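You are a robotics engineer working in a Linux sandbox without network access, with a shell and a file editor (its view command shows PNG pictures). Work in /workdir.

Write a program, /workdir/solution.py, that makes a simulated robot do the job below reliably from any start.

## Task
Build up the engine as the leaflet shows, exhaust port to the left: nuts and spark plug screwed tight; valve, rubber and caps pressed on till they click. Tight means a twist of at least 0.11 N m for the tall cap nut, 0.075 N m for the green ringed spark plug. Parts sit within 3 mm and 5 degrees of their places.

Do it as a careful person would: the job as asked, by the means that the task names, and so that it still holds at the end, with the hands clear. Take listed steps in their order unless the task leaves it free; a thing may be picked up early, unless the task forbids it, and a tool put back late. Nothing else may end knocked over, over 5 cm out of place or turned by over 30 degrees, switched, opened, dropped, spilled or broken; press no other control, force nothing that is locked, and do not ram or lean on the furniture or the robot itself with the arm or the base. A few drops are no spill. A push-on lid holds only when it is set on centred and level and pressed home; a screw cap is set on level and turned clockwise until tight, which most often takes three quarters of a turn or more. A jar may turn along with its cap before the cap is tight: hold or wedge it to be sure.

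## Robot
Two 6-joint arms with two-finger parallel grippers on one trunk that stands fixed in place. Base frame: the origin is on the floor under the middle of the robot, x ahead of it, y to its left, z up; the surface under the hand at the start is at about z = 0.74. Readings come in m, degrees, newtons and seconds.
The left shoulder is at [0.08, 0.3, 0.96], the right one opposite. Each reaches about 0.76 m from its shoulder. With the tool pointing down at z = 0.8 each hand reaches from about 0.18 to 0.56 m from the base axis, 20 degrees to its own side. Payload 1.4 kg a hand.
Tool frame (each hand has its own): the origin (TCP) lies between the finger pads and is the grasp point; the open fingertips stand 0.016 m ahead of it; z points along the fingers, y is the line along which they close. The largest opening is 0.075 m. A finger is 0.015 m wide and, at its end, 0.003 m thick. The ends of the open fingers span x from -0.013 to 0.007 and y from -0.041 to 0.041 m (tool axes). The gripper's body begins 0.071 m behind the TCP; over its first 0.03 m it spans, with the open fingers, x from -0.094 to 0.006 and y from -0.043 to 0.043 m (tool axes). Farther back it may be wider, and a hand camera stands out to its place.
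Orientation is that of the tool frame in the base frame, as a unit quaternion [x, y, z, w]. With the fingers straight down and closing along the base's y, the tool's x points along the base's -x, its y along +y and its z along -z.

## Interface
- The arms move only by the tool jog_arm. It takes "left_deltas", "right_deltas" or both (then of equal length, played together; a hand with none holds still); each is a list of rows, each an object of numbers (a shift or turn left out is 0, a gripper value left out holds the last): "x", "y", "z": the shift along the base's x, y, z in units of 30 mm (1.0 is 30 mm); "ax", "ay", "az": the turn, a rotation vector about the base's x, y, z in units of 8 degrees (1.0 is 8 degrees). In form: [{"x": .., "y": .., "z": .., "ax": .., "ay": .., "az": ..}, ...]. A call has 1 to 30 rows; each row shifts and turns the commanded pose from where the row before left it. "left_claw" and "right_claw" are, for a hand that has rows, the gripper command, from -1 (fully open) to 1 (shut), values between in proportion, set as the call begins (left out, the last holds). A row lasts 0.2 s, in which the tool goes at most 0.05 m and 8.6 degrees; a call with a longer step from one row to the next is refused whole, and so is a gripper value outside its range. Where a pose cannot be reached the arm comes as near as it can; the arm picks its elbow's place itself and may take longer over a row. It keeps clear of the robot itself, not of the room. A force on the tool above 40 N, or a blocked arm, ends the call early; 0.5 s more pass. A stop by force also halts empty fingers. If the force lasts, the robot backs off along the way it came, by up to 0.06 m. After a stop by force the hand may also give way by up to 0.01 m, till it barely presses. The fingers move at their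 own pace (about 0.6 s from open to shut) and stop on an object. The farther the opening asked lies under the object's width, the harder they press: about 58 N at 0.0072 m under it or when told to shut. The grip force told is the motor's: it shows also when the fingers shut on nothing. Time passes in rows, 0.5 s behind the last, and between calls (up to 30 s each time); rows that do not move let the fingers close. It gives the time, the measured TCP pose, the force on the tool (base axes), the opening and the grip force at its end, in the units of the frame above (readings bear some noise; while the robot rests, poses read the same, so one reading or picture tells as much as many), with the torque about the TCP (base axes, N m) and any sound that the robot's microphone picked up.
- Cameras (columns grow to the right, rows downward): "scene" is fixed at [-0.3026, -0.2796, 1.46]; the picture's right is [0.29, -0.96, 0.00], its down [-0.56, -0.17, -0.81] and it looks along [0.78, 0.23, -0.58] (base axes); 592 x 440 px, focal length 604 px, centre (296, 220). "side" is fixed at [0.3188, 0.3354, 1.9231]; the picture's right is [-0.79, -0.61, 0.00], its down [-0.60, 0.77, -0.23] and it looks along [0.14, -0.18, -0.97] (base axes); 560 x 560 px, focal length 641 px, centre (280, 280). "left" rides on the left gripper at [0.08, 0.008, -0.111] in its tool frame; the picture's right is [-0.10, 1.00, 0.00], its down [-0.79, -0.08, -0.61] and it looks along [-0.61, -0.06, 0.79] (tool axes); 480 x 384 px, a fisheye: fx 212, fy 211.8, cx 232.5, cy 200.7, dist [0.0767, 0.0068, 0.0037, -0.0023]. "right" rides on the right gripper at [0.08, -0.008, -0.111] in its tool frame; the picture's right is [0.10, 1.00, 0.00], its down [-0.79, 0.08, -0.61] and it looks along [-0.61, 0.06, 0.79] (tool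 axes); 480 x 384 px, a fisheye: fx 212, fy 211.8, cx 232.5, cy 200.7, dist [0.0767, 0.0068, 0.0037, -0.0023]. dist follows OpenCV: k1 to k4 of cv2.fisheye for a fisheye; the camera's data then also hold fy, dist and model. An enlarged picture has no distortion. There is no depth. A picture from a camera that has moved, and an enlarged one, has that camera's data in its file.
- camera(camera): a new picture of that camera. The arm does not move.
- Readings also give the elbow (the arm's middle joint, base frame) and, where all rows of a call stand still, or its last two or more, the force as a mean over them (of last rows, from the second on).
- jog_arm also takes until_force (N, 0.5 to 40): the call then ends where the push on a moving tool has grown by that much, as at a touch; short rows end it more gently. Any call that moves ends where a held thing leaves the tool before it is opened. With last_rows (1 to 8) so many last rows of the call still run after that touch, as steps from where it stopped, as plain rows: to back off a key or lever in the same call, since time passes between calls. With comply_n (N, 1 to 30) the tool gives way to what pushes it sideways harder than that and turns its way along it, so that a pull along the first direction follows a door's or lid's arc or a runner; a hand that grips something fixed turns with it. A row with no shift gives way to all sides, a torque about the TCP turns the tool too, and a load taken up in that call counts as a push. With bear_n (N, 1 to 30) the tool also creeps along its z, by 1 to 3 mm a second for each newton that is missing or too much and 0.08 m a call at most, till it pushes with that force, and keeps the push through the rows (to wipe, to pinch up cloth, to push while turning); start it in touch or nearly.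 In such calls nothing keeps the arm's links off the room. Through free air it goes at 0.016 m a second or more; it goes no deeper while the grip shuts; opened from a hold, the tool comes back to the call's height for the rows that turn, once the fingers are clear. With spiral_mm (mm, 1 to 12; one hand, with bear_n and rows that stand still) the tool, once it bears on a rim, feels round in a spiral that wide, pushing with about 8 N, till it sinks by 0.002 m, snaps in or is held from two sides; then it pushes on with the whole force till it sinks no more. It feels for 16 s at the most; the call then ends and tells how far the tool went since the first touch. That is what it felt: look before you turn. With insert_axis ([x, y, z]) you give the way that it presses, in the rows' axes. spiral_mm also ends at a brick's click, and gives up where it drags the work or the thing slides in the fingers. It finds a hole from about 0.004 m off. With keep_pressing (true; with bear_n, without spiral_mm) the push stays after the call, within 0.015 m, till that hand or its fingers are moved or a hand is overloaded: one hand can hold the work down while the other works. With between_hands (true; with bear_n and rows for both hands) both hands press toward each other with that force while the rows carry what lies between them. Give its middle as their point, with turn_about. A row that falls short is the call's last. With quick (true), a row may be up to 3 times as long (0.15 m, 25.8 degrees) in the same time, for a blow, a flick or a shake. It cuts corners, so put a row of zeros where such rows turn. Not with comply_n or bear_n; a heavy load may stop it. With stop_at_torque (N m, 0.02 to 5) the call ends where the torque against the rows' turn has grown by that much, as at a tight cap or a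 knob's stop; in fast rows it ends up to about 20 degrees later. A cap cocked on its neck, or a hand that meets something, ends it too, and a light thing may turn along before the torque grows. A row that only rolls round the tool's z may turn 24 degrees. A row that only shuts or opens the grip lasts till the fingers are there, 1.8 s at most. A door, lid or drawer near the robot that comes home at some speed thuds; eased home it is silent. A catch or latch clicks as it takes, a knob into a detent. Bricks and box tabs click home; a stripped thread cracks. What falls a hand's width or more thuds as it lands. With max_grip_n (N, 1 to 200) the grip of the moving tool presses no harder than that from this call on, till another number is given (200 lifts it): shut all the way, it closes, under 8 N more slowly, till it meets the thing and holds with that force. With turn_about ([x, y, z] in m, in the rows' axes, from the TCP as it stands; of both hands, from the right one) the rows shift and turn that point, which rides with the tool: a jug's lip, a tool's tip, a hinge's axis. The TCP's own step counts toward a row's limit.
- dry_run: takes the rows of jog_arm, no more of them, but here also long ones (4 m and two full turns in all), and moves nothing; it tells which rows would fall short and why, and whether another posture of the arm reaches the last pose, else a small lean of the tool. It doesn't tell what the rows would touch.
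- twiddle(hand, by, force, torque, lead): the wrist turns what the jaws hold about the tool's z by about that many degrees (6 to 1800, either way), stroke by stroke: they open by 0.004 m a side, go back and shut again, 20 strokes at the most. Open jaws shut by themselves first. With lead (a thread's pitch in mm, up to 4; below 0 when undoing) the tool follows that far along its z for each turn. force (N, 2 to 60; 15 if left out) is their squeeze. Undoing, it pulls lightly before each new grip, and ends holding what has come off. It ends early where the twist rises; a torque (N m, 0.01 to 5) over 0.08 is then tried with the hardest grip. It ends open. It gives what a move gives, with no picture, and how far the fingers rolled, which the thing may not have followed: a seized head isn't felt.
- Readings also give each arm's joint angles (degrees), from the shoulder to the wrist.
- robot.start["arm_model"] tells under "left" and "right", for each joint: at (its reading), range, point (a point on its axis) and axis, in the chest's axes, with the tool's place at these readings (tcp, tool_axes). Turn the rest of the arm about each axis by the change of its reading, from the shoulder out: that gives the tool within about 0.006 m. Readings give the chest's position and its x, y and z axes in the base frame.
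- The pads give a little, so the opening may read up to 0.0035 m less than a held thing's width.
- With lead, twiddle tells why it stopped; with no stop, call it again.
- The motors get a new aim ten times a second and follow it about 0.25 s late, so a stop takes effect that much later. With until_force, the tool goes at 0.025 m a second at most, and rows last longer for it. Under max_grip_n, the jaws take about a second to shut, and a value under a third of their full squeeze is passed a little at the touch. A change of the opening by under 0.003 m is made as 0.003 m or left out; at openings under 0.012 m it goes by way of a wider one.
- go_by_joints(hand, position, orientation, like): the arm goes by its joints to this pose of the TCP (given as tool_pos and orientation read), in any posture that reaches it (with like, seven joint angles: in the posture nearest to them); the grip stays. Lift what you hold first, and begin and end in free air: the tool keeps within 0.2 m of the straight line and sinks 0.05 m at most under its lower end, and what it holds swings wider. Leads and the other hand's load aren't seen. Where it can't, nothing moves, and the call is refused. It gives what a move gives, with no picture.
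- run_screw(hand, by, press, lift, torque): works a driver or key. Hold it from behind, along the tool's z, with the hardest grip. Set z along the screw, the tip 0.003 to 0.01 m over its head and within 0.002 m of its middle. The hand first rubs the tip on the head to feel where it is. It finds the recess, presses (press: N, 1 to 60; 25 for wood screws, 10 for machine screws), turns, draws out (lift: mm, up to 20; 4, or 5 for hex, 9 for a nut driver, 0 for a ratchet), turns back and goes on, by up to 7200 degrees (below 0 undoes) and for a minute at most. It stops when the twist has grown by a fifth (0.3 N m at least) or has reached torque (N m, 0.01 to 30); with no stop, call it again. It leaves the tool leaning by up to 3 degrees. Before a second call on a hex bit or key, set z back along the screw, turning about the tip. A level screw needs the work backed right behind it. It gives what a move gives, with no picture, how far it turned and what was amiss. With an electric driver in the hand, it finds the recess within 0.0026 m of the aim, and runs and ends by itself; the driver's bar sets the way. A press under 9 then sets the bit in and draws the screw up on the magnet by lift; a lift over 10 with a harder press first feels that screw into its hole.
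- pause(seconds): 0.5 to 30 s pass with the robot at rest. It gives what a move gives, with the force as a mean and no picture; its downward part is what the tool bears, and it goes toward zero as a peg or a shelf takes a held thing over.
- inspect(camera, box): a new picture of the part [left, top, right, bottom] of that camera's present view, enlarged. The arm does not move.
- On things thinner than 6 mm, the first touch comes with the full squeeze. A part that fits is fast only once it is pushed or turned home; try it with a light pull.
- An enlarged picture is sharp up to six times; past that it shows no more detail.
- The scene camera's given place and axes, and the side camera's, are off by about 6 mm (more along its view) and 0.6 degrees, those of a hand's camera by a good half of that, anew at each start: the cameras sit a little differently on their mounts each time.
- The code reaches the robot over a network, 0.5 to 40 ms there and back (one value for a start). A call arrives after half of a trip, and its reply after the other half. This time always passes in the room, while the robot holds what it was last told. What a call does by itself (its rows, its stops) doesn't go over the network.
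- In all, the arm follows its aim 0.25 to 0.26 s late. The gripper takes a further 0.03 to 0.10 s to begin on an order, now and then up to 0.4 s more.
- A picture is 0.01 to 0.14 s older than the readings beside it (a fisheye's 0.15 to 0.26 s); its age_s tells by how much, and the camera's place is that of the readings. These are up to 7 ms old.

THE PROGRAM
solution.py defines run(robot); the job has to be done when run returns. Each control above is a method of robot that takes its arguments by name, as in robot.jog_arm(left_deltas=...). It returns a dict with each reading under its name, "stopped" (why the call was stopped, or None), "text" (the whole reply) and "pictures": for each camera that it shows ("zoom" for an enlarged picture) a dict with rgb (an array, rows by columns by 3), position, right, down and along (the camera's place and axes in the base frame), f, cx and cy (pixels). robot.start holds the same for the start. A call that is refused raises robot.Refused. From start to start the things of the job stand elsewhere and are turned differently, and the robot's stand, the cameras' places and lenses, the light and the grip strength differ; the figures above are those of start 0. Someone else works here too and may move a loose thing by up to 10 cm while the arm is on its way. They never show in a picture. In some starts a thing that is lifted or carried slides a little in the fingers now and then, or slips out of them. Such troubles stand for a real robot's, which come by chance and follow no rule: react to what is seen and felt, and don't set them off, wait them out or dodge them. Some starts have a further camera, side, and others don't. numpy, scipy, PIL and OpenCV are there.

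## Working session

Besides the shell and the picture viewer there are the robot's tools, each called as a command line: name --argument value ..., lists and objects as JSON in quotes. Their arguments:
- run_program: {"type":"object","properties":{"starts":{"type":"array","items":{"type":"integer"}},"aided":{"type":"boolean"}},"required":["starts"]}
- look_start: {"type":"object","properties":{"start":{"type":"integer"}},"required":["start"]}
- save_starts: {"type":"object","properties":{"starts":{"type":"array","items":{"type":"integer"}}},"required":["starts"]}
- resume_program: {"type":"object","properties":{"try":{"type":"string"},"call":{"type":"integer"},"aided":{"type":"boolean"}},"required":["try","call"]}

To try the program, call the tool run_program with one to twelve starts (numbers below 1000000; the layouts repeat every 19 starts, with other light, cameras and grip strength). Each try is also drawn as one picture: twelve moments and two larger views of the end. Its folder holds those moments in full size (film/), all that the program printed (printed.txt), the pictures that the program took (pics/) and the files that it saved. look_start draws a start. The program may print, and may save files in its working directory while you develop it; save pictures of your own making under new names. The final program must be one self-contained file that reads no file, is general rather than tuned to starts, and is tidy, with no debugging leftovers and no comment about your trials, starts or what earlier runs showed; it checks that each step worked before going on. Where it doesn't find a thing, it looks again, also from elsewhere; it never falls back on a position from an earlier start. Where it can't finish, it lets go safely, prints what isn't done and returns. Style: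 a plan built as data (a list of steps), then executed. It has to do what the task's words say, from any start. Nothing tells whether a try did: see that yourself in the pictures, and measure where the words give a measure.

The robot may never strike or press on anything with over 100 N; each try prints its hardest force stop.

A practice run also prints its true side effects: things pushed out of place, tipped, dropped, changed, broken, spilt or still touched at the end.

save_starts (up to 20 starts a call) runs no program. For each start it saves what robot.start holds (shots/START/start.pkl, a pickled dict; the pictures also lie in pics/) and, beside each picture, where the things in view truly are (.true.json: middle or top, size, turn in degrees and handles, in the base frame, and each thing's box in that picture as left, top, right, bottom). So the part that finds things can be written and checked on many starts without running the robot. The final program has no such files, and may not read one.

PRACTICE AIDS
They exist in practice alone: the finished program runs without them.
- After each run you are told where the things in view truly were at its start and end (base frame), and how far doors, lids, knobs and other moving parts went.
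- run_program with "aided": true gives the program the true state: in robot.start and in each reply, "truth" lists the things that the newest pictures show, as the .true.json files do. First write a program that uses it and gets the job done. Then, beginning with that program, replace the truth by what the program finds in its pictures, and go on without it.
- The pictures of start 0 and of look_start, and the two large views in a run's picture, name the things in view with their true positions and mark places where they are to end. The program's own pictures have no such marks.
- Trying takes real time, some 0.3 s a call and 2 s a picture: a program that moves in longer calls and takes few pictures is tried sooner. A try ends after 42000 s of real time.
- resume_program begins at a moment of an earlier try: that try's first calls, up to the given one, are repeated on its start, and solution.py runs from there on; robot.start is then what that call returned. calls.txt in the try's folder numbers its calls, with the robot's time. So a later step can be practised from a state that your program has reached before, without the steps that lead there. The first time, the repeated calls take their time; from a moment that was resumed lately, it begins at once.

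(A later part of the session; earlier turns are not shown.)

```bash
cd /workdir; cat src/c_vision.py
```

```text
# ---------------------------------------------------------------- fitting shapes to pictures

class Frame:
    """A pose within a parent frame, with what is known of it before a fit."""

    fuzz = 0.05  # by how many pixels its outline may seem too large or too small

    def __init__(self, T, parent=None, shape=None):
        self.T, self.parent, self.shape = T.copy(), parent, shape
        self.prior, self.info, self.spread = self.T, np.zeros((6, 6)), np.zeros((6, 6))

    def world(self):
        return self.T if self.parent is None else self.parent.world() @ self.T

    def chain(self):
        return [self] + ([] if self.parent is None else self.parent.chain())

    def doubt(self, shift, turn_by, axes=None):
        """Take the pose as known to these standard deviations, along its own axes or the given ones."""
        sigma = np.r_[np.broadcast_to(shift, 3), np.broadcast_to(turn_by, 3)]
        R = np.eye(3) if axes is None else axes.T @ self.world()[:3, :3]
        both = np.kron(np.eye(2), R)
        self.prior, self.info = self.T.copy(), both.T @ np.diag(sigma ** -2.0) @ both
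        return self


class View:
    """A pinhole picture, taken from a frame whose axes are right, down and along."""

    def __init__(self, picture, frame):
        self.rgb, self.frame = picture["rgb"], frame
        self.f, self.centre = float(picture["f"]), np.array([picture["cx"], picture["cy"]]) - 0.5
        self.size = np.array(self.rgb.shape[1::-1])
        self.soft = cv2.GaussianBlur(self.rgb.astype(np.float32), (0, 0), 0.7)
        self.maps, self.covers = {}, []

    def eye(self):
        return self.frame.world()[:3, 3]

    def project(self, points):
        p = apply(inv(self.frame.world()), points)
        return p[..., :2] / np.maximum(p[..., 2:], 1e-3) * self.f + self.centre

    def inside(self, pixels, border=3):
        return np.all((pixels >= border) & (pixels < self.size - 1 - border), axis=-1)

    def ray(self, pixels):
        flat = (np.asarray(pixels, float) - self.centre) / self.f
        return unit(np.concatenate([flat, np.ones_like(flat[..., :1])], -1)) @ self.frame.world()[:3, :3].T

    def on_level(self, pixels, z):
        ray = self.ray(pixels)
        return self.eye() + ray * (z - self.eye()[2]) / np.minimum(ray[..., 2:], -1e-3)

    def pixel_size(self, point):
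        return float(apply(inv(self.frame.world()), point)[2]) / self.f

    def normals(self, points, along):
        """Pixels of edge points, the normals there, and how squarely each edge is seen."""
        pixels = self.project(points)
        step = self.project(points + along * 1e-4) - pixels
        square = np.linalg.norm(np.cross(unit(points - self.eye()), along), axis=1)
        return pixels, unit(step) @ np.array([[0.0, 1], [-1, 0]]), square

    def steps(self, pixels, normals, reach):
        """The offsets and strengths of colour steps along each normal."""
        offsets = np.arange(-reach - 2, reach + 3, dtype=np.float32)
        profile = 0
        for side in (-1.2, 0, 1.2):
            centre = pixels + side * normals[:, ::-1] * [1, -1]
            grid = (centre[:, None] + offsets[None, :, None] * normals[:, None]).astype(np.float32)
            profile = profile + cv2.remap(self.soft, grid, None, cv2.INTER_LINEAR,
                                          borderMode=cv2.BORDER_REPLICATE) / 3
        change = np.linalg.norm(profile[:, 2:] - profile[:, :-2], axis=2)
        before, peak, after = change[:, :-2], change[:, 1:-1], change[:, 2:]
        is_peak = (peak > before) & (peak >= after)
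        exact = offsets[2:-2] + 0.5 * (after - before) / np.maximum(2 * peak - before - after, 1e-3) * is_peak
        contrast = np.maximum(peak - 2.5, 0) / (profile[:, 2:-2].mean(2) + 40)
        strength = is_peak * contrast / (contrast + 0.06)
        best = np.argsort(-strength, axis=1)[:, :6]
        return np.take_along_axis(exact, best, 1), np.take_along_axis(strength, best, 1)

    def edge_maps(self, shrink):
        """How strongly an edge of each of eight directions lies at or next to each pixel."""
        if shrink not in self.maps:
            small = cv2.resize(self.soft, None, fx=1 / shrink, fy=1 / shrink, interpolation=cv2.INTER_AREA)
            gx, gy = (cv2.Sobel(small, cv2.CV_32F, k, 1 - k) / 4 for k in (1, 0))
            xx, xy, yy = (np.einsum("ijk,ijk->ij", a, b) for a, b in ((gx, gx), (gx, gy), (gy, gy)))
            contrast = np.maximum(np.sqrt(xx + yy) - 3, 0) / (small.mean(2) + 40)
            strength = contrast / (contrast + 0.1) / (xx + yy + 1e-3) ** 3
            maps = []
            for c, s in polygon(1.0, 16)[:8].astype(np.float32):
                response = strength * (c * c * xx + 2 * c * s * xy + s * s * yy) ** 3
                maps.append(cv2.GaussianBlur(response, (0, 0), 0.7))
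            self.maps[shrink] = maps
        return self.maps[shrink]


def unhidden(eye, points, covers, owner=None):
    """Which of the points the covering bodies leave in sight."""
    seen = np.ones(len(points), bool)
    for body in covers:
        if not seen.any():
            break
        back = inv(body.world())
        grow = -0.25 * MM if body is owner else getattr(body, "halo", -0.25 * MM)
        seen[seen] = ~body.shape.hides(apply(back, eye), apply(back, points[seen]), grow)
    return seen


def visible(view, body, covers, most, border=4):
    """The edge points of a body that a view shows: their numbers, points and directions in its frame."""
    T = body.world()
    points, along, exists = body.shape.outline(apply(inv(T), view.eye()))
    pixels, _, square = view.normals(apply(T, points), along @ T[:3, :3].T)
    keep = np.flatnonzero(exists & view.inside(pixels, border) & (square > 0.3))
    keep = keep[thinned(len(keep), 3 * most)]
    covers = [body] + [c for c in dict.fromkeys(view.covers + list(covers)) if c is not body]
    keep = keep[unhidden(view.eye(), apply(T, points[keep]), covers, body)]
    keep = keep[thinned(len(keep), most)]
    return keep, points[keep], along[keep]


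def thinned(count, most):
    return np.sort(np.argsort(np.arange(count) * 0.618034 % 1)[:most])


class Trace:
    """The edges of one body in one view, with the colour steps found near them."""

    def __init__(self, view, body, covers, reach, most):
        self.view, self.body = view, body
        self.numbers, self.points, along = visible(view, body, covers, most)
        T = body.world()
        self.pixels, self.normals, _ = view.normals(apply(T, self.points), along @ T[:3, :3].T)
        self.offsets = self.strengths = np.zeros((0, 1))
        self.swell, self.outward, self.reach = 0.0, np.zeros(0), 4
        if len(self.points):
            grain = view.pixel_size(apply(T, self.points.mean(0)))
            self.reach = int(np.clip(reach / max(grain, 1e-5), 4, 36))
            self.offsets, self.strengths = view.steps(self.pixels, self.normals, self.reach)
            spokes = self.pixels - self.pixels.mean(0)
            self.outward = np.sum(spokes * self.normals, 1) / (np.linalg.norm(spokes, axis=1).mean() + 1)

    def match(self, sigma):
        """The distance from each edge point to its likeliest step, and the belief in that step."""
        moved = np.sum((self.view.project(apply(self.body.world(), self.points)) - self.pixels) * self.normals, 1)
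        errors = self.offsets - (moved + self.swell * self.outward)[:, None]
        belief = self.strengths * np.exp(-0.5 * (errors / sigma) ** 2)
        best = belief.argmax(1)[:, None]
        return np.take_along_axis(errors, best, 1)[:, 0], np.take_along_axis(belief, best, 1)[:, 0]

    def pull(self):
        """The world points, and how a shift of each moves its pixel along the normal."""
        world = apply(self.body.world(), self.points)
        camera = self.view.frame.world()
        p = apply(inv(camera), world)
        slope = np.c_[self.normals, -np.sum(self.normals * p[:, :2], 1) / p[:, 2]] * self.view.f / p[:, 2:]
        return world, slope @ camera[:3, :3].T

    def jacobian(self, free):
        world, slope = self.pull()
        J = np.zeros((len(world), 6 * len(free)))
        for k, frame in enumerate(free):
            sign = (frame in self.body.chain()) - (frame in self.view.frame.chain())
            if sign:
                T = frame.world()
                J[:, 6 * k:6 * k + 6] = sign * np.c_[slope @ T[:3, :3], np.cross(world - T[:3, 3], slope) @ T[:3, :3]]
        return J


def fit(pairs, free, covers=(), reach=2.5 * MM, most=350):
    """Move the free frames till each (view, body) pair's edges lie on colour steps.

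    Gives for each pair the share of its edge points that found a step, and how many there were."""
    size = 6 * len(free)
    for span, finest, shares in ((reach, 1.6, np.linspace(1, 0, 6)), (0, 0.8, (0.6, 0.4, 0.2, 0, 0))):
        traces = [Trace(view, body, covers, span, most) for view, body in pairs]
        for share in shares:
            total = np.diag(np.r_[np.zeros(size), [trace.body.fuzz ** -2 for trace in traces]])
            push = -total @ np.r_[np.zeros(size), [trace.swell for trace in traces]]
            for trace, column in zip(traces, np.eye(len(traces))):
                if len(trace.points):
                    sigma = finest * (0.6 * trace.reach / finest) ** share
                    errors, belief = trace.match(sigma)
                    weight = belief / (belief + 0.25) / max(sigma, 1.0) ** 2 / (1 + len(errors) / 150)
                    J = np.hstack([trace.jacobian(free), np.outer(trace.outward, column)])
                    total += J.T @ (J * weight[:, None])
                    push += J.T @ (weight * errors)
            for k, frame in enumerate(free):
                own = slice(6 * k, 6 * k + 6)
                total[own, own] += frame.info
                push[own] -= frame.info @ between(frame.prior, frame.T)
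            step = np.linalg.solve(total, push)
            for k, frame in enumerate(free):
                frame.T = nudge(frame.T, step[6 * k:6 * k + 6])
            for trace, change in zip(traces, step[size:]):
                trace.swell += change
    spread = np.linalg.inv(total)
    for k, frame in enumerate(free):
        frame.spread = spread[6 * k:6 * k + 6, 6 * k:6 * k + 6]
    return [(float(np.mean(np.minimum(t.match(1.2)[1] / 0.5, 1))) if len(t.points) else 0.0, len(t.points))
            for t in traces]


def gather(layers, pixels, reach):
    """The mean of each pixel's layer round that pixel, for every shift up to reach."""
    total = np.zeros((2 * reach + 1,) * 2, np.float32)
    for layer, (u, v) in zip(layers, np.round(pixels).astype(int).tolist()):
        top, left = max(v - reach, 0), max(u - reach, 0)
        patch = layer[top:max(v + reach + 1, 0), left:max(u + reach + 1, 0)]
        top, left = top - v + reach, left - u + reach
        total[top:top + patch.shape[0], left:left + patch.shape[1]] += patch
    return total / max(len(pixels), 1)


def edge_scores(view, pixels, normals, shrink, reach):
    maps = view.edge_maps(shrink)
    direction = np.round(np.arctan2(normals[:, 1], normals[:, 0]) * 8 / math.pi).astype(int) % 8
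    return gather([maps[d] for d in direction], (pixels + 0.5) / shrink - 0.5, reach)


def best_shift(scores, shrink):
    v, u = np.unravel_index(scores.argmax(), scores.shape)
    return float(scores[v, u]), (np.array([u, v]) - len(scores) // 2) * float(shrink)


def guesses(view, body, covers, motions, reach, shrink, keep=1, most=160):
    """Try world motions of a body, each with every small shift in the picture.

    Gives the best ones: the score, the motion, and the turn about the eye that makes the shift."""
    found, T = [], body.world()
    _, points, along = visible(view, body, covers, most, border=-reach * shrink // 2)
    if len(points) < 8:
        return [(0.0, np.eye(4), np.eye(4))]
    for motion in motions:
        world = apply(motion @ T, points)
        pixels, normals, _ = view.normals(world, along @ (motion @ T)[:3, :3].T)
        score, shift = best_shift(edge_scores(view, pixels, normals, shrink, reach), shrink)
        middle = pixels.mean(0)
        found.append((score, motion, about(view.eye(), swing(view.ray(middle), view.ray(middle + shift)))))
    return sorted(found, key=lambda item: -item[0])[:keep]


def refind(view, body, covers, motions, slack, shift, turn_by, axes):
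    """Fit a body that may be off by some slack, or by one of the motions. Gives its match and its edge count.

    Shift and turn_by are the doubts along the axes."""
    start, centre, results = body.T.copy(), body.centre(), []
    pixels = slack / view.pixel_size(centre)
    shrink = max(2, round(pixels / 20))
    for _, motion, glance in guesses(view, body, covers, motions, max(round(pixels / shrink), 2), shrink, keep=2):
        ray, way = unit(apply(glance @ motion, centre) - view.eye()), centre - view.eye()
        far = np.sum((way @ axes) * (ray @ axes) / np.square(shift)) / np.sum(np.square(ray @ axes / shift))
        body.T = start
        move_frame(body, shifted(motion, view.eye() + far * ray - apply(motion, centre)))
        fit([(view, body)], [body.doubt(shift, turn_by, axes)], covers, reach=2 * MM)
        results.append((fit([(view, body)], [body], covers, MM)[0], body.T.copy()))
    result, body.T = max(results, key=lambda item: item[0][0])
    return result


def move_frame(frame, motion):
    """Move a frame by a motion given in base axes."""
    frame.T = frame.T @ inv(frame.world()) @ motion @ frame.world()
```

```bash
cd /workdir; cat src/d_linkage.py src/e_arm.py
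```

```text
# ---------------------------------------------------------------- an arm's joints

JOINTS = [0, 1, 3, 4, 5, 6]
DOWN = np.diag([-1.0, 1.0, -1.0])
MASSES = np.array([0, 1.47, 0.98, 0.47, 0.4, 0.9])
OFFSET, SAG, PLAY, BASE, MOUNT = (slice(k, k + 6) for k in range(0, 30, 6))
USUAL_ERRORS = np.r_[np.zeros(6), np.array([0, 0.04, 0.1, 0.25, 0.4, 0]) * DEG,
                     np.array([-0.16, -0.06, -0.05, -0.1, -0.15, -0.1]) * DEG, np.zeros(12)]
ERROR_SPREAD = np.r_[np.full(6, 2.5 * DEG), np.array([0.01, 0.05, 0.1, 0.25, 0.3, 0.1]) * DEG,
                     np.full(6, 0.1 * DEG), np.full(3, 2 * MM), 0.7 * DEG, 1.2 * DEG, 0.01 * DEG,
                     np.full(3, 0.4 * MM), np.full(3, 0.15 * DEG)]


def turns(axis, angles):
    """The matrices that turn about one of the three axes."""
    R = np.zeros(np.shape(angles) + (3, 3))
    i, j = (axis + 1) % 3, (axis + 2) % 3
    R[..., axis, axis] = 1
    R[..., i, i] = R[..., j, j] = np.cos(angles)
    R[..., j, i] = np.sin(angles)
    R[..., i, j] = -R[..., j, i]
    return R


class Linkage:
    """The geometry of one arm, and the errors of its joint readings as learnt from pictures."""

    def __init__(self, start, side):
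        model = start["arm_model"][side]
        rest = np.radians(model["at"])[JOINTS]
        points, axes = np.array(model["point"])[JOINTS], unit(np.array(model["axis"])[JOINTS])
        wrist = points[4] + axes[4] * np.dot(points[5] - points[4], axes[4])
        steps = np.diff(np.vstack([points[:4], wrist]), axis=0)
        self.bars = (steps[:, 2] + 1j * (steps @ np.cross(axes[1], Z))) * np.exp(-1j * np.r_[0, np.cumsum(rest[1:4])])
        self.foot = points[0] + start["chest position"]
        self.tip = np.array(model["tool_axes"]) @ (model["tcp"] - wrist)
        self.limits = np.radians(model["range"])[JOINTS]
        self.limits[0] = -100 * DEG, 100 * DEG
        self.errors, self.spread = USUAL_ERRORS.copy(), np.diag(ERROR_SPREAD ** 2)
        own = self.solve(pose(np.add(model["tcp"], start["chest position"]), np.array(model["tool_axes"]).T))[0]
        self.signs = np.sign(np.sum(self.links(own)[1] * axes, 1))
        self.zeros = np.round((own - self.signs * rest) / math.pi) * math.pi

    def angles(self, told, position):
        """The joint angles from their rounded readings, refined by the tool's position."""
        q = self.zeros + self.signs * np.radians(told)[JOINTS]
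        points, axes, T = self.links(q)
        J = np.cross(axes, T[:3, 3] - points).T
        return q + J.T @ np.linalg.solve(J @ J.T + 0.1 ** 2 * np.eye(3), position - T[:3, 3])

    def links(self, angles):
        """For joint angles (one set or many): a point on each axis, the axes, and the tool's pose."""
        pitch = np.cumsum(angles[..., 1:4], -1)
        flat = self.bars[0] + np.cumsum(self.bars[1:] * np.exp(1j * pitch), -1)
        flat = np.concatenate([0 * flat[..., :1], 0 * flat[..., :1] + self.bars[0], flat, flat[..., -1:]], -1)
        plane = turns(2, angles[..., 0])
        points = self.foot + flat.imag[..., None] * plane[..., None, :, 0] + flat.real[..., None] * Z
        fork = plane @ turns(1, pitch[..., 2] - math.pi)
        T = np.zeros(angles.shape[:-1] + (4, 4))
        T[..., :3, :3] = fork @ turns(0, math.pi / 2 - angles[..., 4]) @ DOWN @ turns(2, angles[..., 5])
        T[..., :3, 3], T[..., 3, 3] = points[..., 5, :] + T[..., :3, :3] @ self.tip, 1
        across = plane[..., 1]
        return points, np.stack([plane[..., 2], across, across, across, -fork[..., 0], T[..., :3, 2]], -2), T

    def solve(self, T):
        """The joint angles for tool poses, and by what angle they keep clear of their limits."""
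        wrist = T[..., :3, 3] - T[..., :3, :3] @ self.tip - self.foot
        swivel = np.arctan2(wrist[..., 1], wrist[..., 0])
        R = turns(2, -swivel) @ T[..., :3, :3]
        pitch = np.arctan2(-R[..., 0, 2], -R[..., 2, 2]) + math.pi
        rest = wrist[..., 2] + 1j * np.hypot(wrist[..., 0], wrist[..., 1]) - self.bars[0]
        rest = rest - self.bars[3] * np.exp(1j * pitch)
        upper, fore = np.abs(self.bars[1:3])
        cosine = (np.abs(rest) ** 2 - upper ** 2 - fore ** 2) / (2 * upper * fore)
        bend = np.arccos(np.clip(cosine, -1, 1))
        elbow = bend - np.angle(self.bars[2] / self.bars[1])
        shoulder = np.angle(rest / (self.bars[1] + self.bars[2] * np.exp(1j * elbow)))
        angles = np.stack([swivel, shoulder, elbow, wrap(pitch - shoulder - elbow),
                           np.arccos(np.clip(R[..., 1, 2], -1, 1)), np.arctan2(R[..., 1, 0], R[..., 1, 1])], -1)
        room = np.minimum(angles - self.limits[:, 0], self.limits[:, 1] - angles).min(-1)
        spare = upper + fore - np.abs(rest)
        return angles, np.minimum(room, (spare - 4.5 * MM) * DEG / (1.3 * MM))

    def weight(self, angles):
        """The torque of the arm's weight about each joint."""
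        points, axes, T = self.links(angles)
        ends = np.concatenate([points[..., 1:, :], (T @ [-0.04, 0, -0.04, 1])[..., None, :3]], -2)
        outer = np.cumsum(MASSES[::-1])[::-1, None]
        moments = np.cumsum((MASSES[:, None] * (points + ends) / 2)[..., ::-1, :], -2)[..., ::-1, :] - outer * points
        return 9.8 * (axes[..., 1] * moments[..., 0] - axes[..., 0] * moments[..., 1])

    def base(self):
        return shifted(about(self.foot, rot(self.errors[BASE][3:])), self.errors[BASE][:3])

    def slip(self, q, slack=0.0):
        """True joint angles less their readings; slack (-1 to 1) is where each motor stands within its play."""
        return self.errors[OFFSET] + self.errors[SAG] * self.weight(q) + self.errors[PLAY] * slack

    def true(self, q, slack=0.0):
        """The links where they truly are at the given readings."""
        points, axes, T = self.links(q + self.slip(q, slack))
        base = self.base()
        return apply(base, points), axes @ base[:3, :3].T, base @ T

    def readings(self, T):
        """The readings at which the tool truly has these poses, and the room left to the limits."""
        angles, room = self.solve(inv(self.base()) @ T)
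        q = angles - self.slip(angles - self.errors[OFFSET])
        return q, np.minimum(room, np.minimum(q - self.limits[:, 0], self.limits[:, 1] - q).min(-1))

    def jacobian(self, q, point=None):
        points, axes, T = self.true(q)
        return np.c_[np.cross(axes, (T[:3, 3] if point is None else point) - points), axes].T

    def influence(self, q, slack):
        """The tool's true pose, and how each error nudges it."""
        T = self.true(q, slack)[2]
        back = np.kron(np.eye(2), T[:3, :3].T)
        J = back @ self.jacobian(q)
        base = np.eye(6)
        base[:3, 3:] = np.cross(np.eye(3), T[:3, 3] - self.foot).T
        return T, np.hstack([J, J * self.weight(q), J * slack, back @ base, np.eye(6)])


def calibrate(sightings, engine, engine_free):
    """Fit the arms' errors, and the engine's place, to hand poses that were seen relative to the engine."""
    linkages = list(dict.fromkeys(s[0] for s in sightings))
    size = len(ERROR_SPREAD)
    sigma = np.r_[np.array([0.05, 0.05, 0.2]) * (1 if engine_free else 1e-7), np.tile(ERROR_SPREAD, len(linkages))]
    roughness = np.diag(np.r_[np.full(3, 0.5 * MM), np.full(3, 0.1 * DEG)] ** 2)
    for round_number in range(4):
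        total = np.diag(sigma ** -2.0)
        push = total @ np.concatenate([np.zeros(3)] + [USUAL_ERRORS - k.errors for k in linkages])
        for linkage, q, slack, seen, spread in sightings:
            T, influence = linkage.influence(q, slack)
            J = np.zeros((6, len(sigma)))
            first = 3 + size * linkages.index(linkage)
            J[:, first:first + size] = influence
            J[:3, :3] = -T[:3, :3].T @ np.c_[X, Y, np.cross(Z, T[:3, 3] - engine.T[:3, 3])]
            J[3:, 2] = -T[2, :3]
            error = between(nudge(T, linkage.errors[MOUNT]), engine.T @ seen)
            weight = np.linalg.inv(spread + roughness)
            if round_number:
                weight /= 1 + error @ weight @ error / 30
            total += J.T @ weight @ J
            push += J.T @ weight @ error
        spread = np.linalg.inv(total * np.outer(sigma, sigma)) * np.outer(sigma, sigma)
        step = spread @ push
        engine.T = pose(engine.T[:3, 3] + [step[0], step[1], 0], rot(Z * step[2]) @ engine.T[:3, :3])
        for k, linkage in enumerate(linkages):
            own = slice(3 + size * k, 3 + size * (k + 1))
            linkage.errors, linkage.spread = linkage.errors + step[own], spread[own, own]


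# ---------------------------------------------------------------- the room and the arms

class Body(Frame):
    """A thing with a shape and a pose."""

    def __init__(self, name, shape, T, parent=None, halo=-0.25 * MM):
        super().__init__(T, parent, shape)
        self.name, self.halo = name, halo

    def centre(self):
        return apply(self.world(), self.shape.middle)


def trunk_shape():
    s = Shape(10)
    s.box((-250, -431, 780), (160, 431, 860), "black")
    s.box((-250, -380, 815), (120, 380, 895), "black")
    for side in (1, -1):
        s.lathe([(60, 850), (60, 1015)], "black", at(55, side * 300))
    s.box((-160, -50, 895), (-30, 50, 1500), "black")
    return s.finish()


class Room:
    """Everything that stands on or by the bench."""

    def __init__(self):
        self.trunk = Body("trunk", trunk_shape(), np.eye(4))
        self.bodies = []
        self.engine = None
        self.walls = np.zeros((0, 4))

    def clearance(self, balls, skip=(), table=True):
        """The least gap between the balls (rows of x, y, z and radius) and the things."""
        balls = balls.reshape(-1, 4)
        least = (balls[:, 2] - balls[:, 3]).min() - TABLE if table else 1.0
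        for wall in self.walls:
            least = min(least, (balls[:, :3] @ wall[:3] + wall[3] - balls[:, 3]).min())
        low, high = (balls[:, :3] - balls[:, 3:]).min(0), (balls[:, :3] + balls[:, 3:]).max(0)
        for body in self.bodies:
            centre = body.centre()
            if body not in skip and norm(centre - np.clip(centre, low, high)) < body.shape.radius + 0.04:
                least = min(least, body.shape.gap(apply(inv(body.world()), balls[:, :3]), balls[:, 3]))
        return least


def carried(poses, balls):
    """Balls given in a frame, at each of its poses."""
    points = balls[:, :3] @ np.swapaxes(poses[..., :3, :3], -1, -2) + poses[..., None, :3, 3]
    return np.concatenate([points, np.broadcast_to(balls[:, 3:], points.shape[:-1] + (1,))], -1)


def hand_balls(opening):
    """Balls that cover the hand; those far from the fingertips are padded, since their place is less sure."""
    finger = FINGER_BALLS + [0, opening / 2, 0, 0]
    balls = np.vstack([finger, finger * [1, -1, 1, 1], PALM_BALLS])
    balls[:, 3] += 0.03 * np.maximum(np.linalg.norm(balls[:, :3] * [1, 0, 1], axis=1) - 0.02, 0)
    return balls


def stance(yaw, pitch, roll=0.0):
    """Tool orientations that lean from straight down towards a heading, then roll about the fingers."""
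    return turns(2, yaw) @ turns(1, -pitch) @ DOWN @ turns(2, roll)


def poses_of(positions, matrices):
    T = np.zeros(np.broadcast_shapes(np.shape(positions)[:-1], np.shape(matrices)[:-2]) + (4, 4))
    T[..., :3, :3], T[..., :3, 3], T[..., 3, 3] = matrices, positions, 1
    return T


FOLDED = np.radians([0, -52, 130, 58, 90, 0])
ROOM_TO_LIMITS = 4 * DEG
MOST_OPEN = 0.075
JOINT_COST = np.array([1.5, 1.0, 1.0, 0.6, 0.6, 0.4])
UNLOADED = np.array([True, False, False, False, True, True])
JITTER = np.array([0.08, 0.13, 0.17, 0.2, 0.2, 0.3]) * DEG
STIFFNESS = np.array([80.0, 80.0, 80.0, 10.0, 10.0, 10.0])


class Arm:
    """One arm with its hand and camera. Poses are the true ones, as far as they are known."""

    def __init__(self, robot, side, room):
        self.robot, self.side, self.room = robot, side, room
        self.linkage = Linkage(robot.start, side)
        self.lens = robot.start["pictures"][side]
        self.other = self.load = self.command = None
        self.fix, self.fixed_at = np.eye(4), FOLDED
        self.q, self.slack = FOLDED, np.zeros(6)
        self.adrift, self.boost = False, np.full(6, 1.1)
        self.droop, self.drag, self.lessons = np.radians([0, -0.3, 0, 0, 0, 0]), np.zeros(6), np.zeros(6)
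        self.read(robot.start)
        axes = rot(rotvec(np.c_[self.lens["right"], self.lens["down"], self.lens["along"]]))
        self.mount = inv(self.told) @ pose(self.lens["position"], axes)

    # ---- readings

    def read(self, reply):
        self.reply = reply
        self.told = pose(reply[self.side + "_tool_pos"], Rotation.from_quat(reply[self.side + "_orientation"]).as_matrix())
        before, self.q = self.q, self.linkage.angles(reply[self.side + "_joint angles"], self.told[:3, 3])
        self.opening = float(reply[self.side + "_opening"])
        if self.command is None:
            self.command = self.q
        self.aim = self.command - self.burden(self.q)
        lead = self.aim - self.q
        loose = np.where(np.abs(lead) > 0.15 * DEG, np.sign(lead), self.slack + (self.q - before) / (0.16 * DEG))
        self.slack = np.clip(np.where(UNLOADED, loose, lead / self.friction(self.q)), -1, 1)
        self.hand = Frame(self.correction(self.q) @ self.modelled())
        self.fingers = [Body("finger", shape, pose((0, side * self.opening / 2, 0)), self.hand, 0.6 * MM)
                        for side, shape in FINGERS.items()]
        self.palm = Body("palm", PALM, np.eye(4), self.hand, 3 * MM)
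        if self.load is not None:
            self.load.parent = self.hand

    def modelled(self):
        return self.linkage.true(self.q, self.slack)[2]

    def correction(self, q):
        """What the last sighting of the engine added to the model; it fades away from that posture."""
        share = math.exp(-(norm(q - self.fixed_at) / 0.6) ** 2)
        anchor = self.linkage.links(self.fixed_at)[2]
        return blend(anchor, self.fix @ anchor, share) @ inv(anchor)

    def learn(self):
        """Keep what a fit has found of the hand's pose."""
        self.fix, self.fixed_at = self.hand.T @ inv(self.modelled()), self.q

    def postures(self, T):
        """The readings that give these poses of the hand, and the room left to the joints' limits."""
        middle = self.linkage.readings(T.reshape(-1, 4, 4)[-1])[0]
        return self.linkage.readings(inv(self.correction(middle)) @ T)

    def friction(self, q):
        """How far the command must be ahead of each joint to keep it moving."""
        load = np.abs(self.linkage.weight(q))
        return (np.array([0.35, 0.35, 0.6, 1.0, 0.95, 0.74]) + load * [0, 0.12, 0.08, 0.25, 0, 0]) * DEG + self.drag

    def burden(self, q):
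        """How far the command must be ahead of each joint to carry the arm and its load."""
        if self.load is None:
            return self.droop
        points, axes, T = self.linkage.links(q)
        centre = (T @ np.r_[apply(self.load.T, self.load.shape.middle), 1])[..., None, :3]
< truncated lines 300-317 >
...f.load is not None:
            hand = np.vstack([hand, np.r_[apply(self.load.T, self.load.shape.middle), self.load.shape.radius]])
        return np.concatenate([self.limb_balls(q), carried(self.linkage.true(q)[2], hand)], -2)

    def apart(self, q, other_q):
        a, b = self.outline(q).reshape(-1, 1, 4), self.other.outline(other_q).reshape(1, -1, 4)
        return float((np.linalg.norm(a[..., :3] - b[..., :3], axis=2) - a[..., 3] - b[..., 3]).min())

    def clearance(self, q, opening=None, skip=(), table=True):
        """The least gap between the empty arm, in any of these postures, and the room or the trunk."""
        hand = carried(self.linkage.true(q)[2], hand_balls(self.opening if opening is None else opening))
        limbs = self.limb_balls(q)
        outer = np.concatenate([hand[..., ::3, :], hand[..., -len(PALM_BALLS):, :], limbs[..., 6:, :]], -2).reshape(-1, 4)
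        least = min(self.room.trunk.shape.gap(outer[:, :3], outer[:, 3]) - 0.005,
                    self.room.clearance(limbs[..., 3:, :], skip) - 0.01)
        return least if least < 0 else min(least, self.room.clearance(hand, skip, table))

    def free(self, path):
        """The least gap on a way through open space, the load and the other arm included."""
        skip = [self.load]
        least = min(self.apart(path, self.other.q) - 0.005, self.clearance(path, skip=skip))
        if self.load is not None and least > 0:
            load = carried(self.linkage.true(path)[2] @ self.load.T, self.load.shape.skin)
            outer = load.reshape(-1, 4)
            least = min(least, self.room.clearance(load, skip), self.room.trunk.shape.gap(outer[:, :3], outer[:, 3]))
        return least

    def divided(self, corners, shift, turn_by):
        """Postures along straight lines in joint space, close enough for the tool to move in such steps."""
        path = [corners[0][None]]
        for a, b in zip(corners, corners[1:]):
            T = self.linkage.links(np.linspace(a, b, 9))[2]
            steps = np.array([gap(P, Q) for P, Q in zip(T, T[1:])])
            count = 8 * max(np.linalg.norm(steps[:, :3], axis=1).max() / shift,
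                            np.linalg.norm(steps[:, 3:], axis=1).max() / turn_by)
            path.append(np.linspace(a, b, int(count) + 2)[1:])
        return np.vstack(path)

    def detours(self, start, goal):
        yield []
        for lift in (8, 16, 28):
            up = np.array([0, -lift, 0, lift / 2, 0, 0]) * DEG
            yield [(start + goal) / 2 + up]
            yield [start + up]
            yield [goal + up]
            yield [start + up, goal + up]
        yield [np.r_[q[0], FOLDED[1:]] for q in (start, goal)]
        chance = np.random.default_rng(0)
        for spread in np.linspace(0.1, 0.5, 60):
            up = np.array([0, -spread, 0, 0, 0, 0])
            yield [q + up + chance.normal(0, spread / 2, 6) for q in (start, goal)]

    def route(self, goal):
        """Corners in joint space of a free way to a posture."""
        ends = [min(self.free(q[None]), 0.02) - 0.003 for q in (self.q, goal)]
        limits = self.linkage.limits + [ROOM_TO_LIMITS, -ROOM_TO_LIMITS]
        for detour in self.detours(self.q, goal):
            corners = [self.q] + [np.clip(q, np.maximum(limits[:, 0], [-2, -2, 0.5, -2, 0, -3]), limits[:, 1])
                                  for q in detour] + [goal]
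            path = self.divided(corners, 0.02, 8 * DEG)
            if (self.free(path[:3]) > min(ends) and self.free(path[-3:]) > min(ends)
                    and (len(path) < 7 or self.free(path[3:-3]) > max(min(ends), 0.012))):
                return corners
        raise Trouble(f"the {self.side} arm finds no free way")

    # ---- moving

    def play(self, aims, **options):
        """Command these postures, one a row. Tells why the arm stopped early, if it did."""
        rows, last, aims = [], self.linkage.links(self.command)[2], np.asarray(aims)
        for T in self.linkage.links(aims + self.burden(aims))[2]:
            step = gap(last, T)
            count = int(max(norm(step[:3]) / 0.049, norm(step[3:]) / (8.5 * DEG))) + 1
            values = np.r_[step[:3] / 0.03, step[3:] / (8 * DEG)] / count
            for k in range(count):
                rows.append((dict(zip(("x", "y", "z", "ax", "ay", "az"), values.tolist())),
                             pose(last[:3, 3] + step[:3] * (k + 1) / count,
                                  rot(step[3:] * (k + 1) / count) @ last[:3, :3])))
            last = T
        for first in range(0, len(rows), 30):
            part = rows[first:first + 30]
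            reply = self.robot.jog_arm(**{self.side + "_deltas": [row for row, _ in part]}, **options)
            trouble = reply["stopped"] or ("out of reach" if "out of reach" in reply["text"] else None)
            self.command = None if trouble else self.linkage.solve(part[-1][1])[0]
            self.read(reply)
            if trouble:
                self.adrift = True
                return trouble
        return None

    def follow(self, path, rest=2, push=0.0, free=False, wait=0, **options):
        """Go along postures, with the command ahead of each joint by its friction and by a push."""
        path = np.vstack([self.q, path])
        leads, lead = [], np.clip((self.aim - self.q) / self.friction(self.q), -1, 1)
        for k in range(1, len(path)):
            ahead = path[min(k + 2, len(path) - 1)] - path[k - 1]
            moving = np.minimum(np.abs(ahead) / (0.12 * DEG), 1) ** 2
            lead = moving * np.sign(ahead) + (1 - moving) * lead * 0.5
            leads.append(lead)
        aims = path[1:] + np.array(leads) * (self.friction(path[1:]) - self.linkage.errors[PLAY]) + push
        eased = [path[-1]] if self.load is not None and self.load.kind.weight else []
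        trouble = self.play(np.vstack([self.q] * wait + [aims] + [aims[-1]] * rest + eased), **options)
        record('follow', self, path)
        if free and rest > 1 and not eased and not trouble:
            way = np.sign(path[-1] - path[-2]) * (np.abs(path[-1] - path[-2]) > 0.2 * DEG)
            self.lessons += np.abs(way)
            change = np.abs(way) * np.clip(self.q - path[-1], -DEG, DEG) * np.maximum(1 / (self.lessons + 6), 0.04)
            self.droop, self.drag = self.droop - change, np.maximum(self.drag - change * way, -0.25 * DEG)
        return trouble

    def travel(self, goal, rest=2):
        """Go through open space to a posture."""
        if self.adrift:
            self.anchor()
        speed = 0.04 if self.load is None else 0.032
        trouble = self.follow(self.divided(self.route(goal), speed, 8 * DEG)[1:], rest, free=True)
        if trouble or np.abs(self.q - goal).max() > 6 * DEG:
            raise Trouble(f"the {self.side} arm did not get through: {trouble}")

    def anchor(self):
        """Set the command anew, since it is not known exactly after a stop."""
        try:
            reply = self.robot.go_by_joints(hand=self.side, position=self.told[:3, 3].tolist(),
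                                            orientation=Rotation.from_matrix(self.told[:3, :3]).as_quat().tolist(),
                                            like=list(self.reply[self.side + "_joint angles"]))
        except self.robot.Refused:
            return
        self.command, self.adrift = self.q, False
        self.read(reply)

    def park(self):
        goal = FOLDED + [-5 * DEG, 0, 0, 0, 0, 0]
        if np.abs(self.q - goal).max() > 6 * DEG:
            self.travel(goal, rest=0)

    def glide(self, goal, step=0.012, rest=2, free=False):
        """Go straight to a pose."""
        way = gap(self.hand.T, goal)
        count = int(max(norm(way[:3]) / step, norm(way[3:]) / (500 * step * DEG))) + 1
        path, room = self.postures(np.array([blend(self.hand.T, goal, (k + 1) / count) for k in range(count)]))
        if room.min() < -3 * DEG:
            raise Trouble(f"the {self.side} arm cannot reach")
        return self.follow(path, rest, free=free)

    def sinking(self, point):
        """The way in which a point of the hand goes down when the shoulder alone turns."""
        return unit(self.linkage.jacobian(self.q, point)[:3, 1])

    def nudge_by(self, error, point, weights):
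        """Make up for a small shift and turn of a point of the hand, by a short tug on the fewest joints."""
        J, error, options = weights @ self.linkage.jacobian(self.q, point), weights @ error, []
        for chosen in itertools.product((0, 1), repeat=6):
            step = np.linalg.solve((J * chosen).T @ (J * chosen) + 1e-4 * np.eye(6), (J * chosen).T @ error)
            options.append((norm(error - J @ step) ** 2 + norm(J * chosen * JITTER) ** 2, step))
        step = min(options[1:], key=lambda option: option[0])[1]
        way, start, play = np.sign(step), self.q, self.linkage.errors[PLAY]
        link = start + play * self.slack
        end, friction = link + step - play * way, self.friction(start) * way
        tug, hold = (np.where(step, end + friction * share, self.aim) for share in (self.boost, 0.55))
        self.play([tug, tug, hold])
        share = (self.q + play * self.slack - link) / np.where(step, step, np.nan)
        trace('   step', step / DEG, 'share', share, 'boost', self.boost)
        self.boost = np.clip(self.boost * np.where(share < 0.45, 1.13, np.where(share > 1.6, 0.88, 1)), 0.7, 2.2)

    def settle(self, goal, tolerance=1.2 * MM, tries=4):
        """Bring the fingertips close to where a pose puts them."""
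        weights = np.diag([1, 1, 1, 0.02, 0.02, 0.02])
        for _ in range(tries):
            error = gap(self.hand.T, goal)
            trace('settle', weights @ error * 1000)
            if norm(weights @ error) < tolerance:
                break
            self.nudge_by(error, self.hand.T[:3, 3], weights)

    def sink(self, point, depth):
        """Lower a point of the hand by turning the shoulder alone, which keeps it from straying sideways."""
        by = depth / -self.linkage.jacobian(self.q, point)[2, 1]
        aims = np.tile(self.q + (self.aim - self.q) * 0.5, (6, 1))
        aims[:, 1] = self.q[1] + self.friction(self.q)[1] * 1.1 + by * np.array([0, 0.25, 0.5, 0.75, 1, 1])
        return self.play(aims)

    def leaning(self, force, point):
        """The lead of the command with which a point of the hand pushes with a force."""
        torque = self.linkage.jacobian(self.q, point)[:3].T @ force
        return torque / STIFFNESS

    def shake(self, point, radius, force, rounds=2):
        """Stir a point of the hand round in small circles while it pushes down."""
        start = self.hand.T
        shares = np.abs(np.sin(np.linspace(0, math.pi, 8 * rounds + 2)[1:])) ** 0.5
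        circles = [shifted(start, radius * share * compass(k * math.pi / 4)) for k, share in enumerate(shares)]
        self.follow(self.postures(np.array(circles))[0], rest=0, push=self.leaning(-force * Z, point))

    def press(self, point, force):
        """Push a point of the hand down with a force, and ease off again."""
        start, lead = self.q, self.leaning(-force * Z, point)
        way = gap(*self.linkage.links(np.array([start, start + lead]))[2])
        shares = np.linspace(0, 1, int(max(norm(way[:3]) / 0.03, norm(way[3:]) / (6 * DEG))) + 2)
        self.play(start + np.r_[shares[1:], 1, 1, shares[-2::-1]][:, None] * lead)
        return "heard" in self.reply["text"]

    def claw(self, opening, force=200):
        """The order to open or shut the fingers; they press with this force at the most."""
        return {self.side + "_claw": float(np.clip(1 - 2 * opening / MOST_OPEN, -1, 1)), "max_grip_n": force}

    def jaws(self, opening, force=200, rows=1):
        return self.play([self.aim] * rows, **self.claw(opening, force))

    # ---- seeing

    def box_round(self, centre, half):
        """The box of the fisheye picture whose enlargement covers a square, given as slopes off the axis."""
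        lens = self.lens
        matrix = np.array([[lens["f"], 0, lens["cx"]], [0, lens.get("fy", lens["f"]), lens["cy"]], [0, 0, 1.0]])
        dist, size = np.array(lens["dist"], float), lens["rgb"].shape[1::-1]
        corners = np.array([[-1, -1], [1, -1], [1, 1], [-1, 1.0]])
        pixels = cv2.fisheye.distortPoints((centre + half * corners)[None], matrix, dist)[0]
        box = np.array([max(pixels[0, 0], pixels[3, 0]), max(pixels[0, 1], pixels[1, 1]),
                        min(pixels[1, 0], pixels[2, 0]), min(pixels[2, 1], pixels[3, 1])])
        box[:2] = np.clip(box[:2], 0, np.array(size) - 20.0)
        box[2:] = np.clip(box[2:], box[:2] + 20, size)
        return box.tolist()

    def picture(self, point, radius):
        """An enlarged picture of the ball round a point."""
        local = apply(inv(self.hand.T @ self.mount), point)
        depth = max(local[2], 0.03)
        half = min(max(radius * norm(local) / depth ** 2, 0.17), 1.1)
        reply = self.robot.inspect(camera=self.side, box=self.box_round(np.clip(local[:2] / depth, -1.3, 1.3), half))
        view = View(reply["pictures"]["zoom"], Frame(self.mount, self.hand))
        view.arm, view.covers = self, self.fingers + [self.palm]
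        return view

    def cover(self):
        """The arm as another camera sees it."""
        return self.fingers + [self.palm, Body("camera", CAMERA, np.eye(4), self.hand, 2 * MM)]

    def viewpoints(self, point, far, rise, want=None):
        """Postures from which the camera sees a point past the fingers, the most convenient first."""
        outward = heading(point - self.linkage.foot)
        yaw, pitch, roll, distance = (a.ravel() for a in np.meshgrid(
            outward + np.arange(-180, 180, 15) * DEG, np.arange(90 - rise[1], 91 - rise[0], 8) * DEG,
            np.array([-70, -35, 0, 35, 70]) * DEG, np.linspace(*far, 4)))
        R = stance(yaw, pitch, roll)
        eyes = point - R[:, :, 2] * distance[:, None]
        R = R @ turns(1, np.array(11 * DEG))
        q, room = self.linkage.readings(poses_of(eyes - R @ self.mount[:3, 3], R))
        cost = np.linalg.norm((q - self.q) * JOINT_COST, axis=1) + 8 * (distance - far[0])
        if want is not None:
            cost += want(eyes)
        order = [k for k in np.argsort(cost) if room[k] > 2 * ROOM_TO_LIMITS]
        return q[order], eyes[order]

    def face(self, point, far=(0.2, 0.32), rise=(35, 90), want=None, sees=None, avoid=None):
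        """Take the camera to where it sees a point. Tells whether there is such a place."""
        ways = 0
        for q, eye in itertools.islice(zip(*self.viewpoints(point, far, rise, want)), 400):
            if avoid is not None and self.apart(q, avoid) < 0.015:
                continue
            if (sees is None or sees(eye)) and self.free(q[None]) > 0.025:
                try:
                    self.travel(q, rest=3)
                    return True
                except Trouble:
                    ways += 1
                    if ways > 2:
                        break
        return False
```

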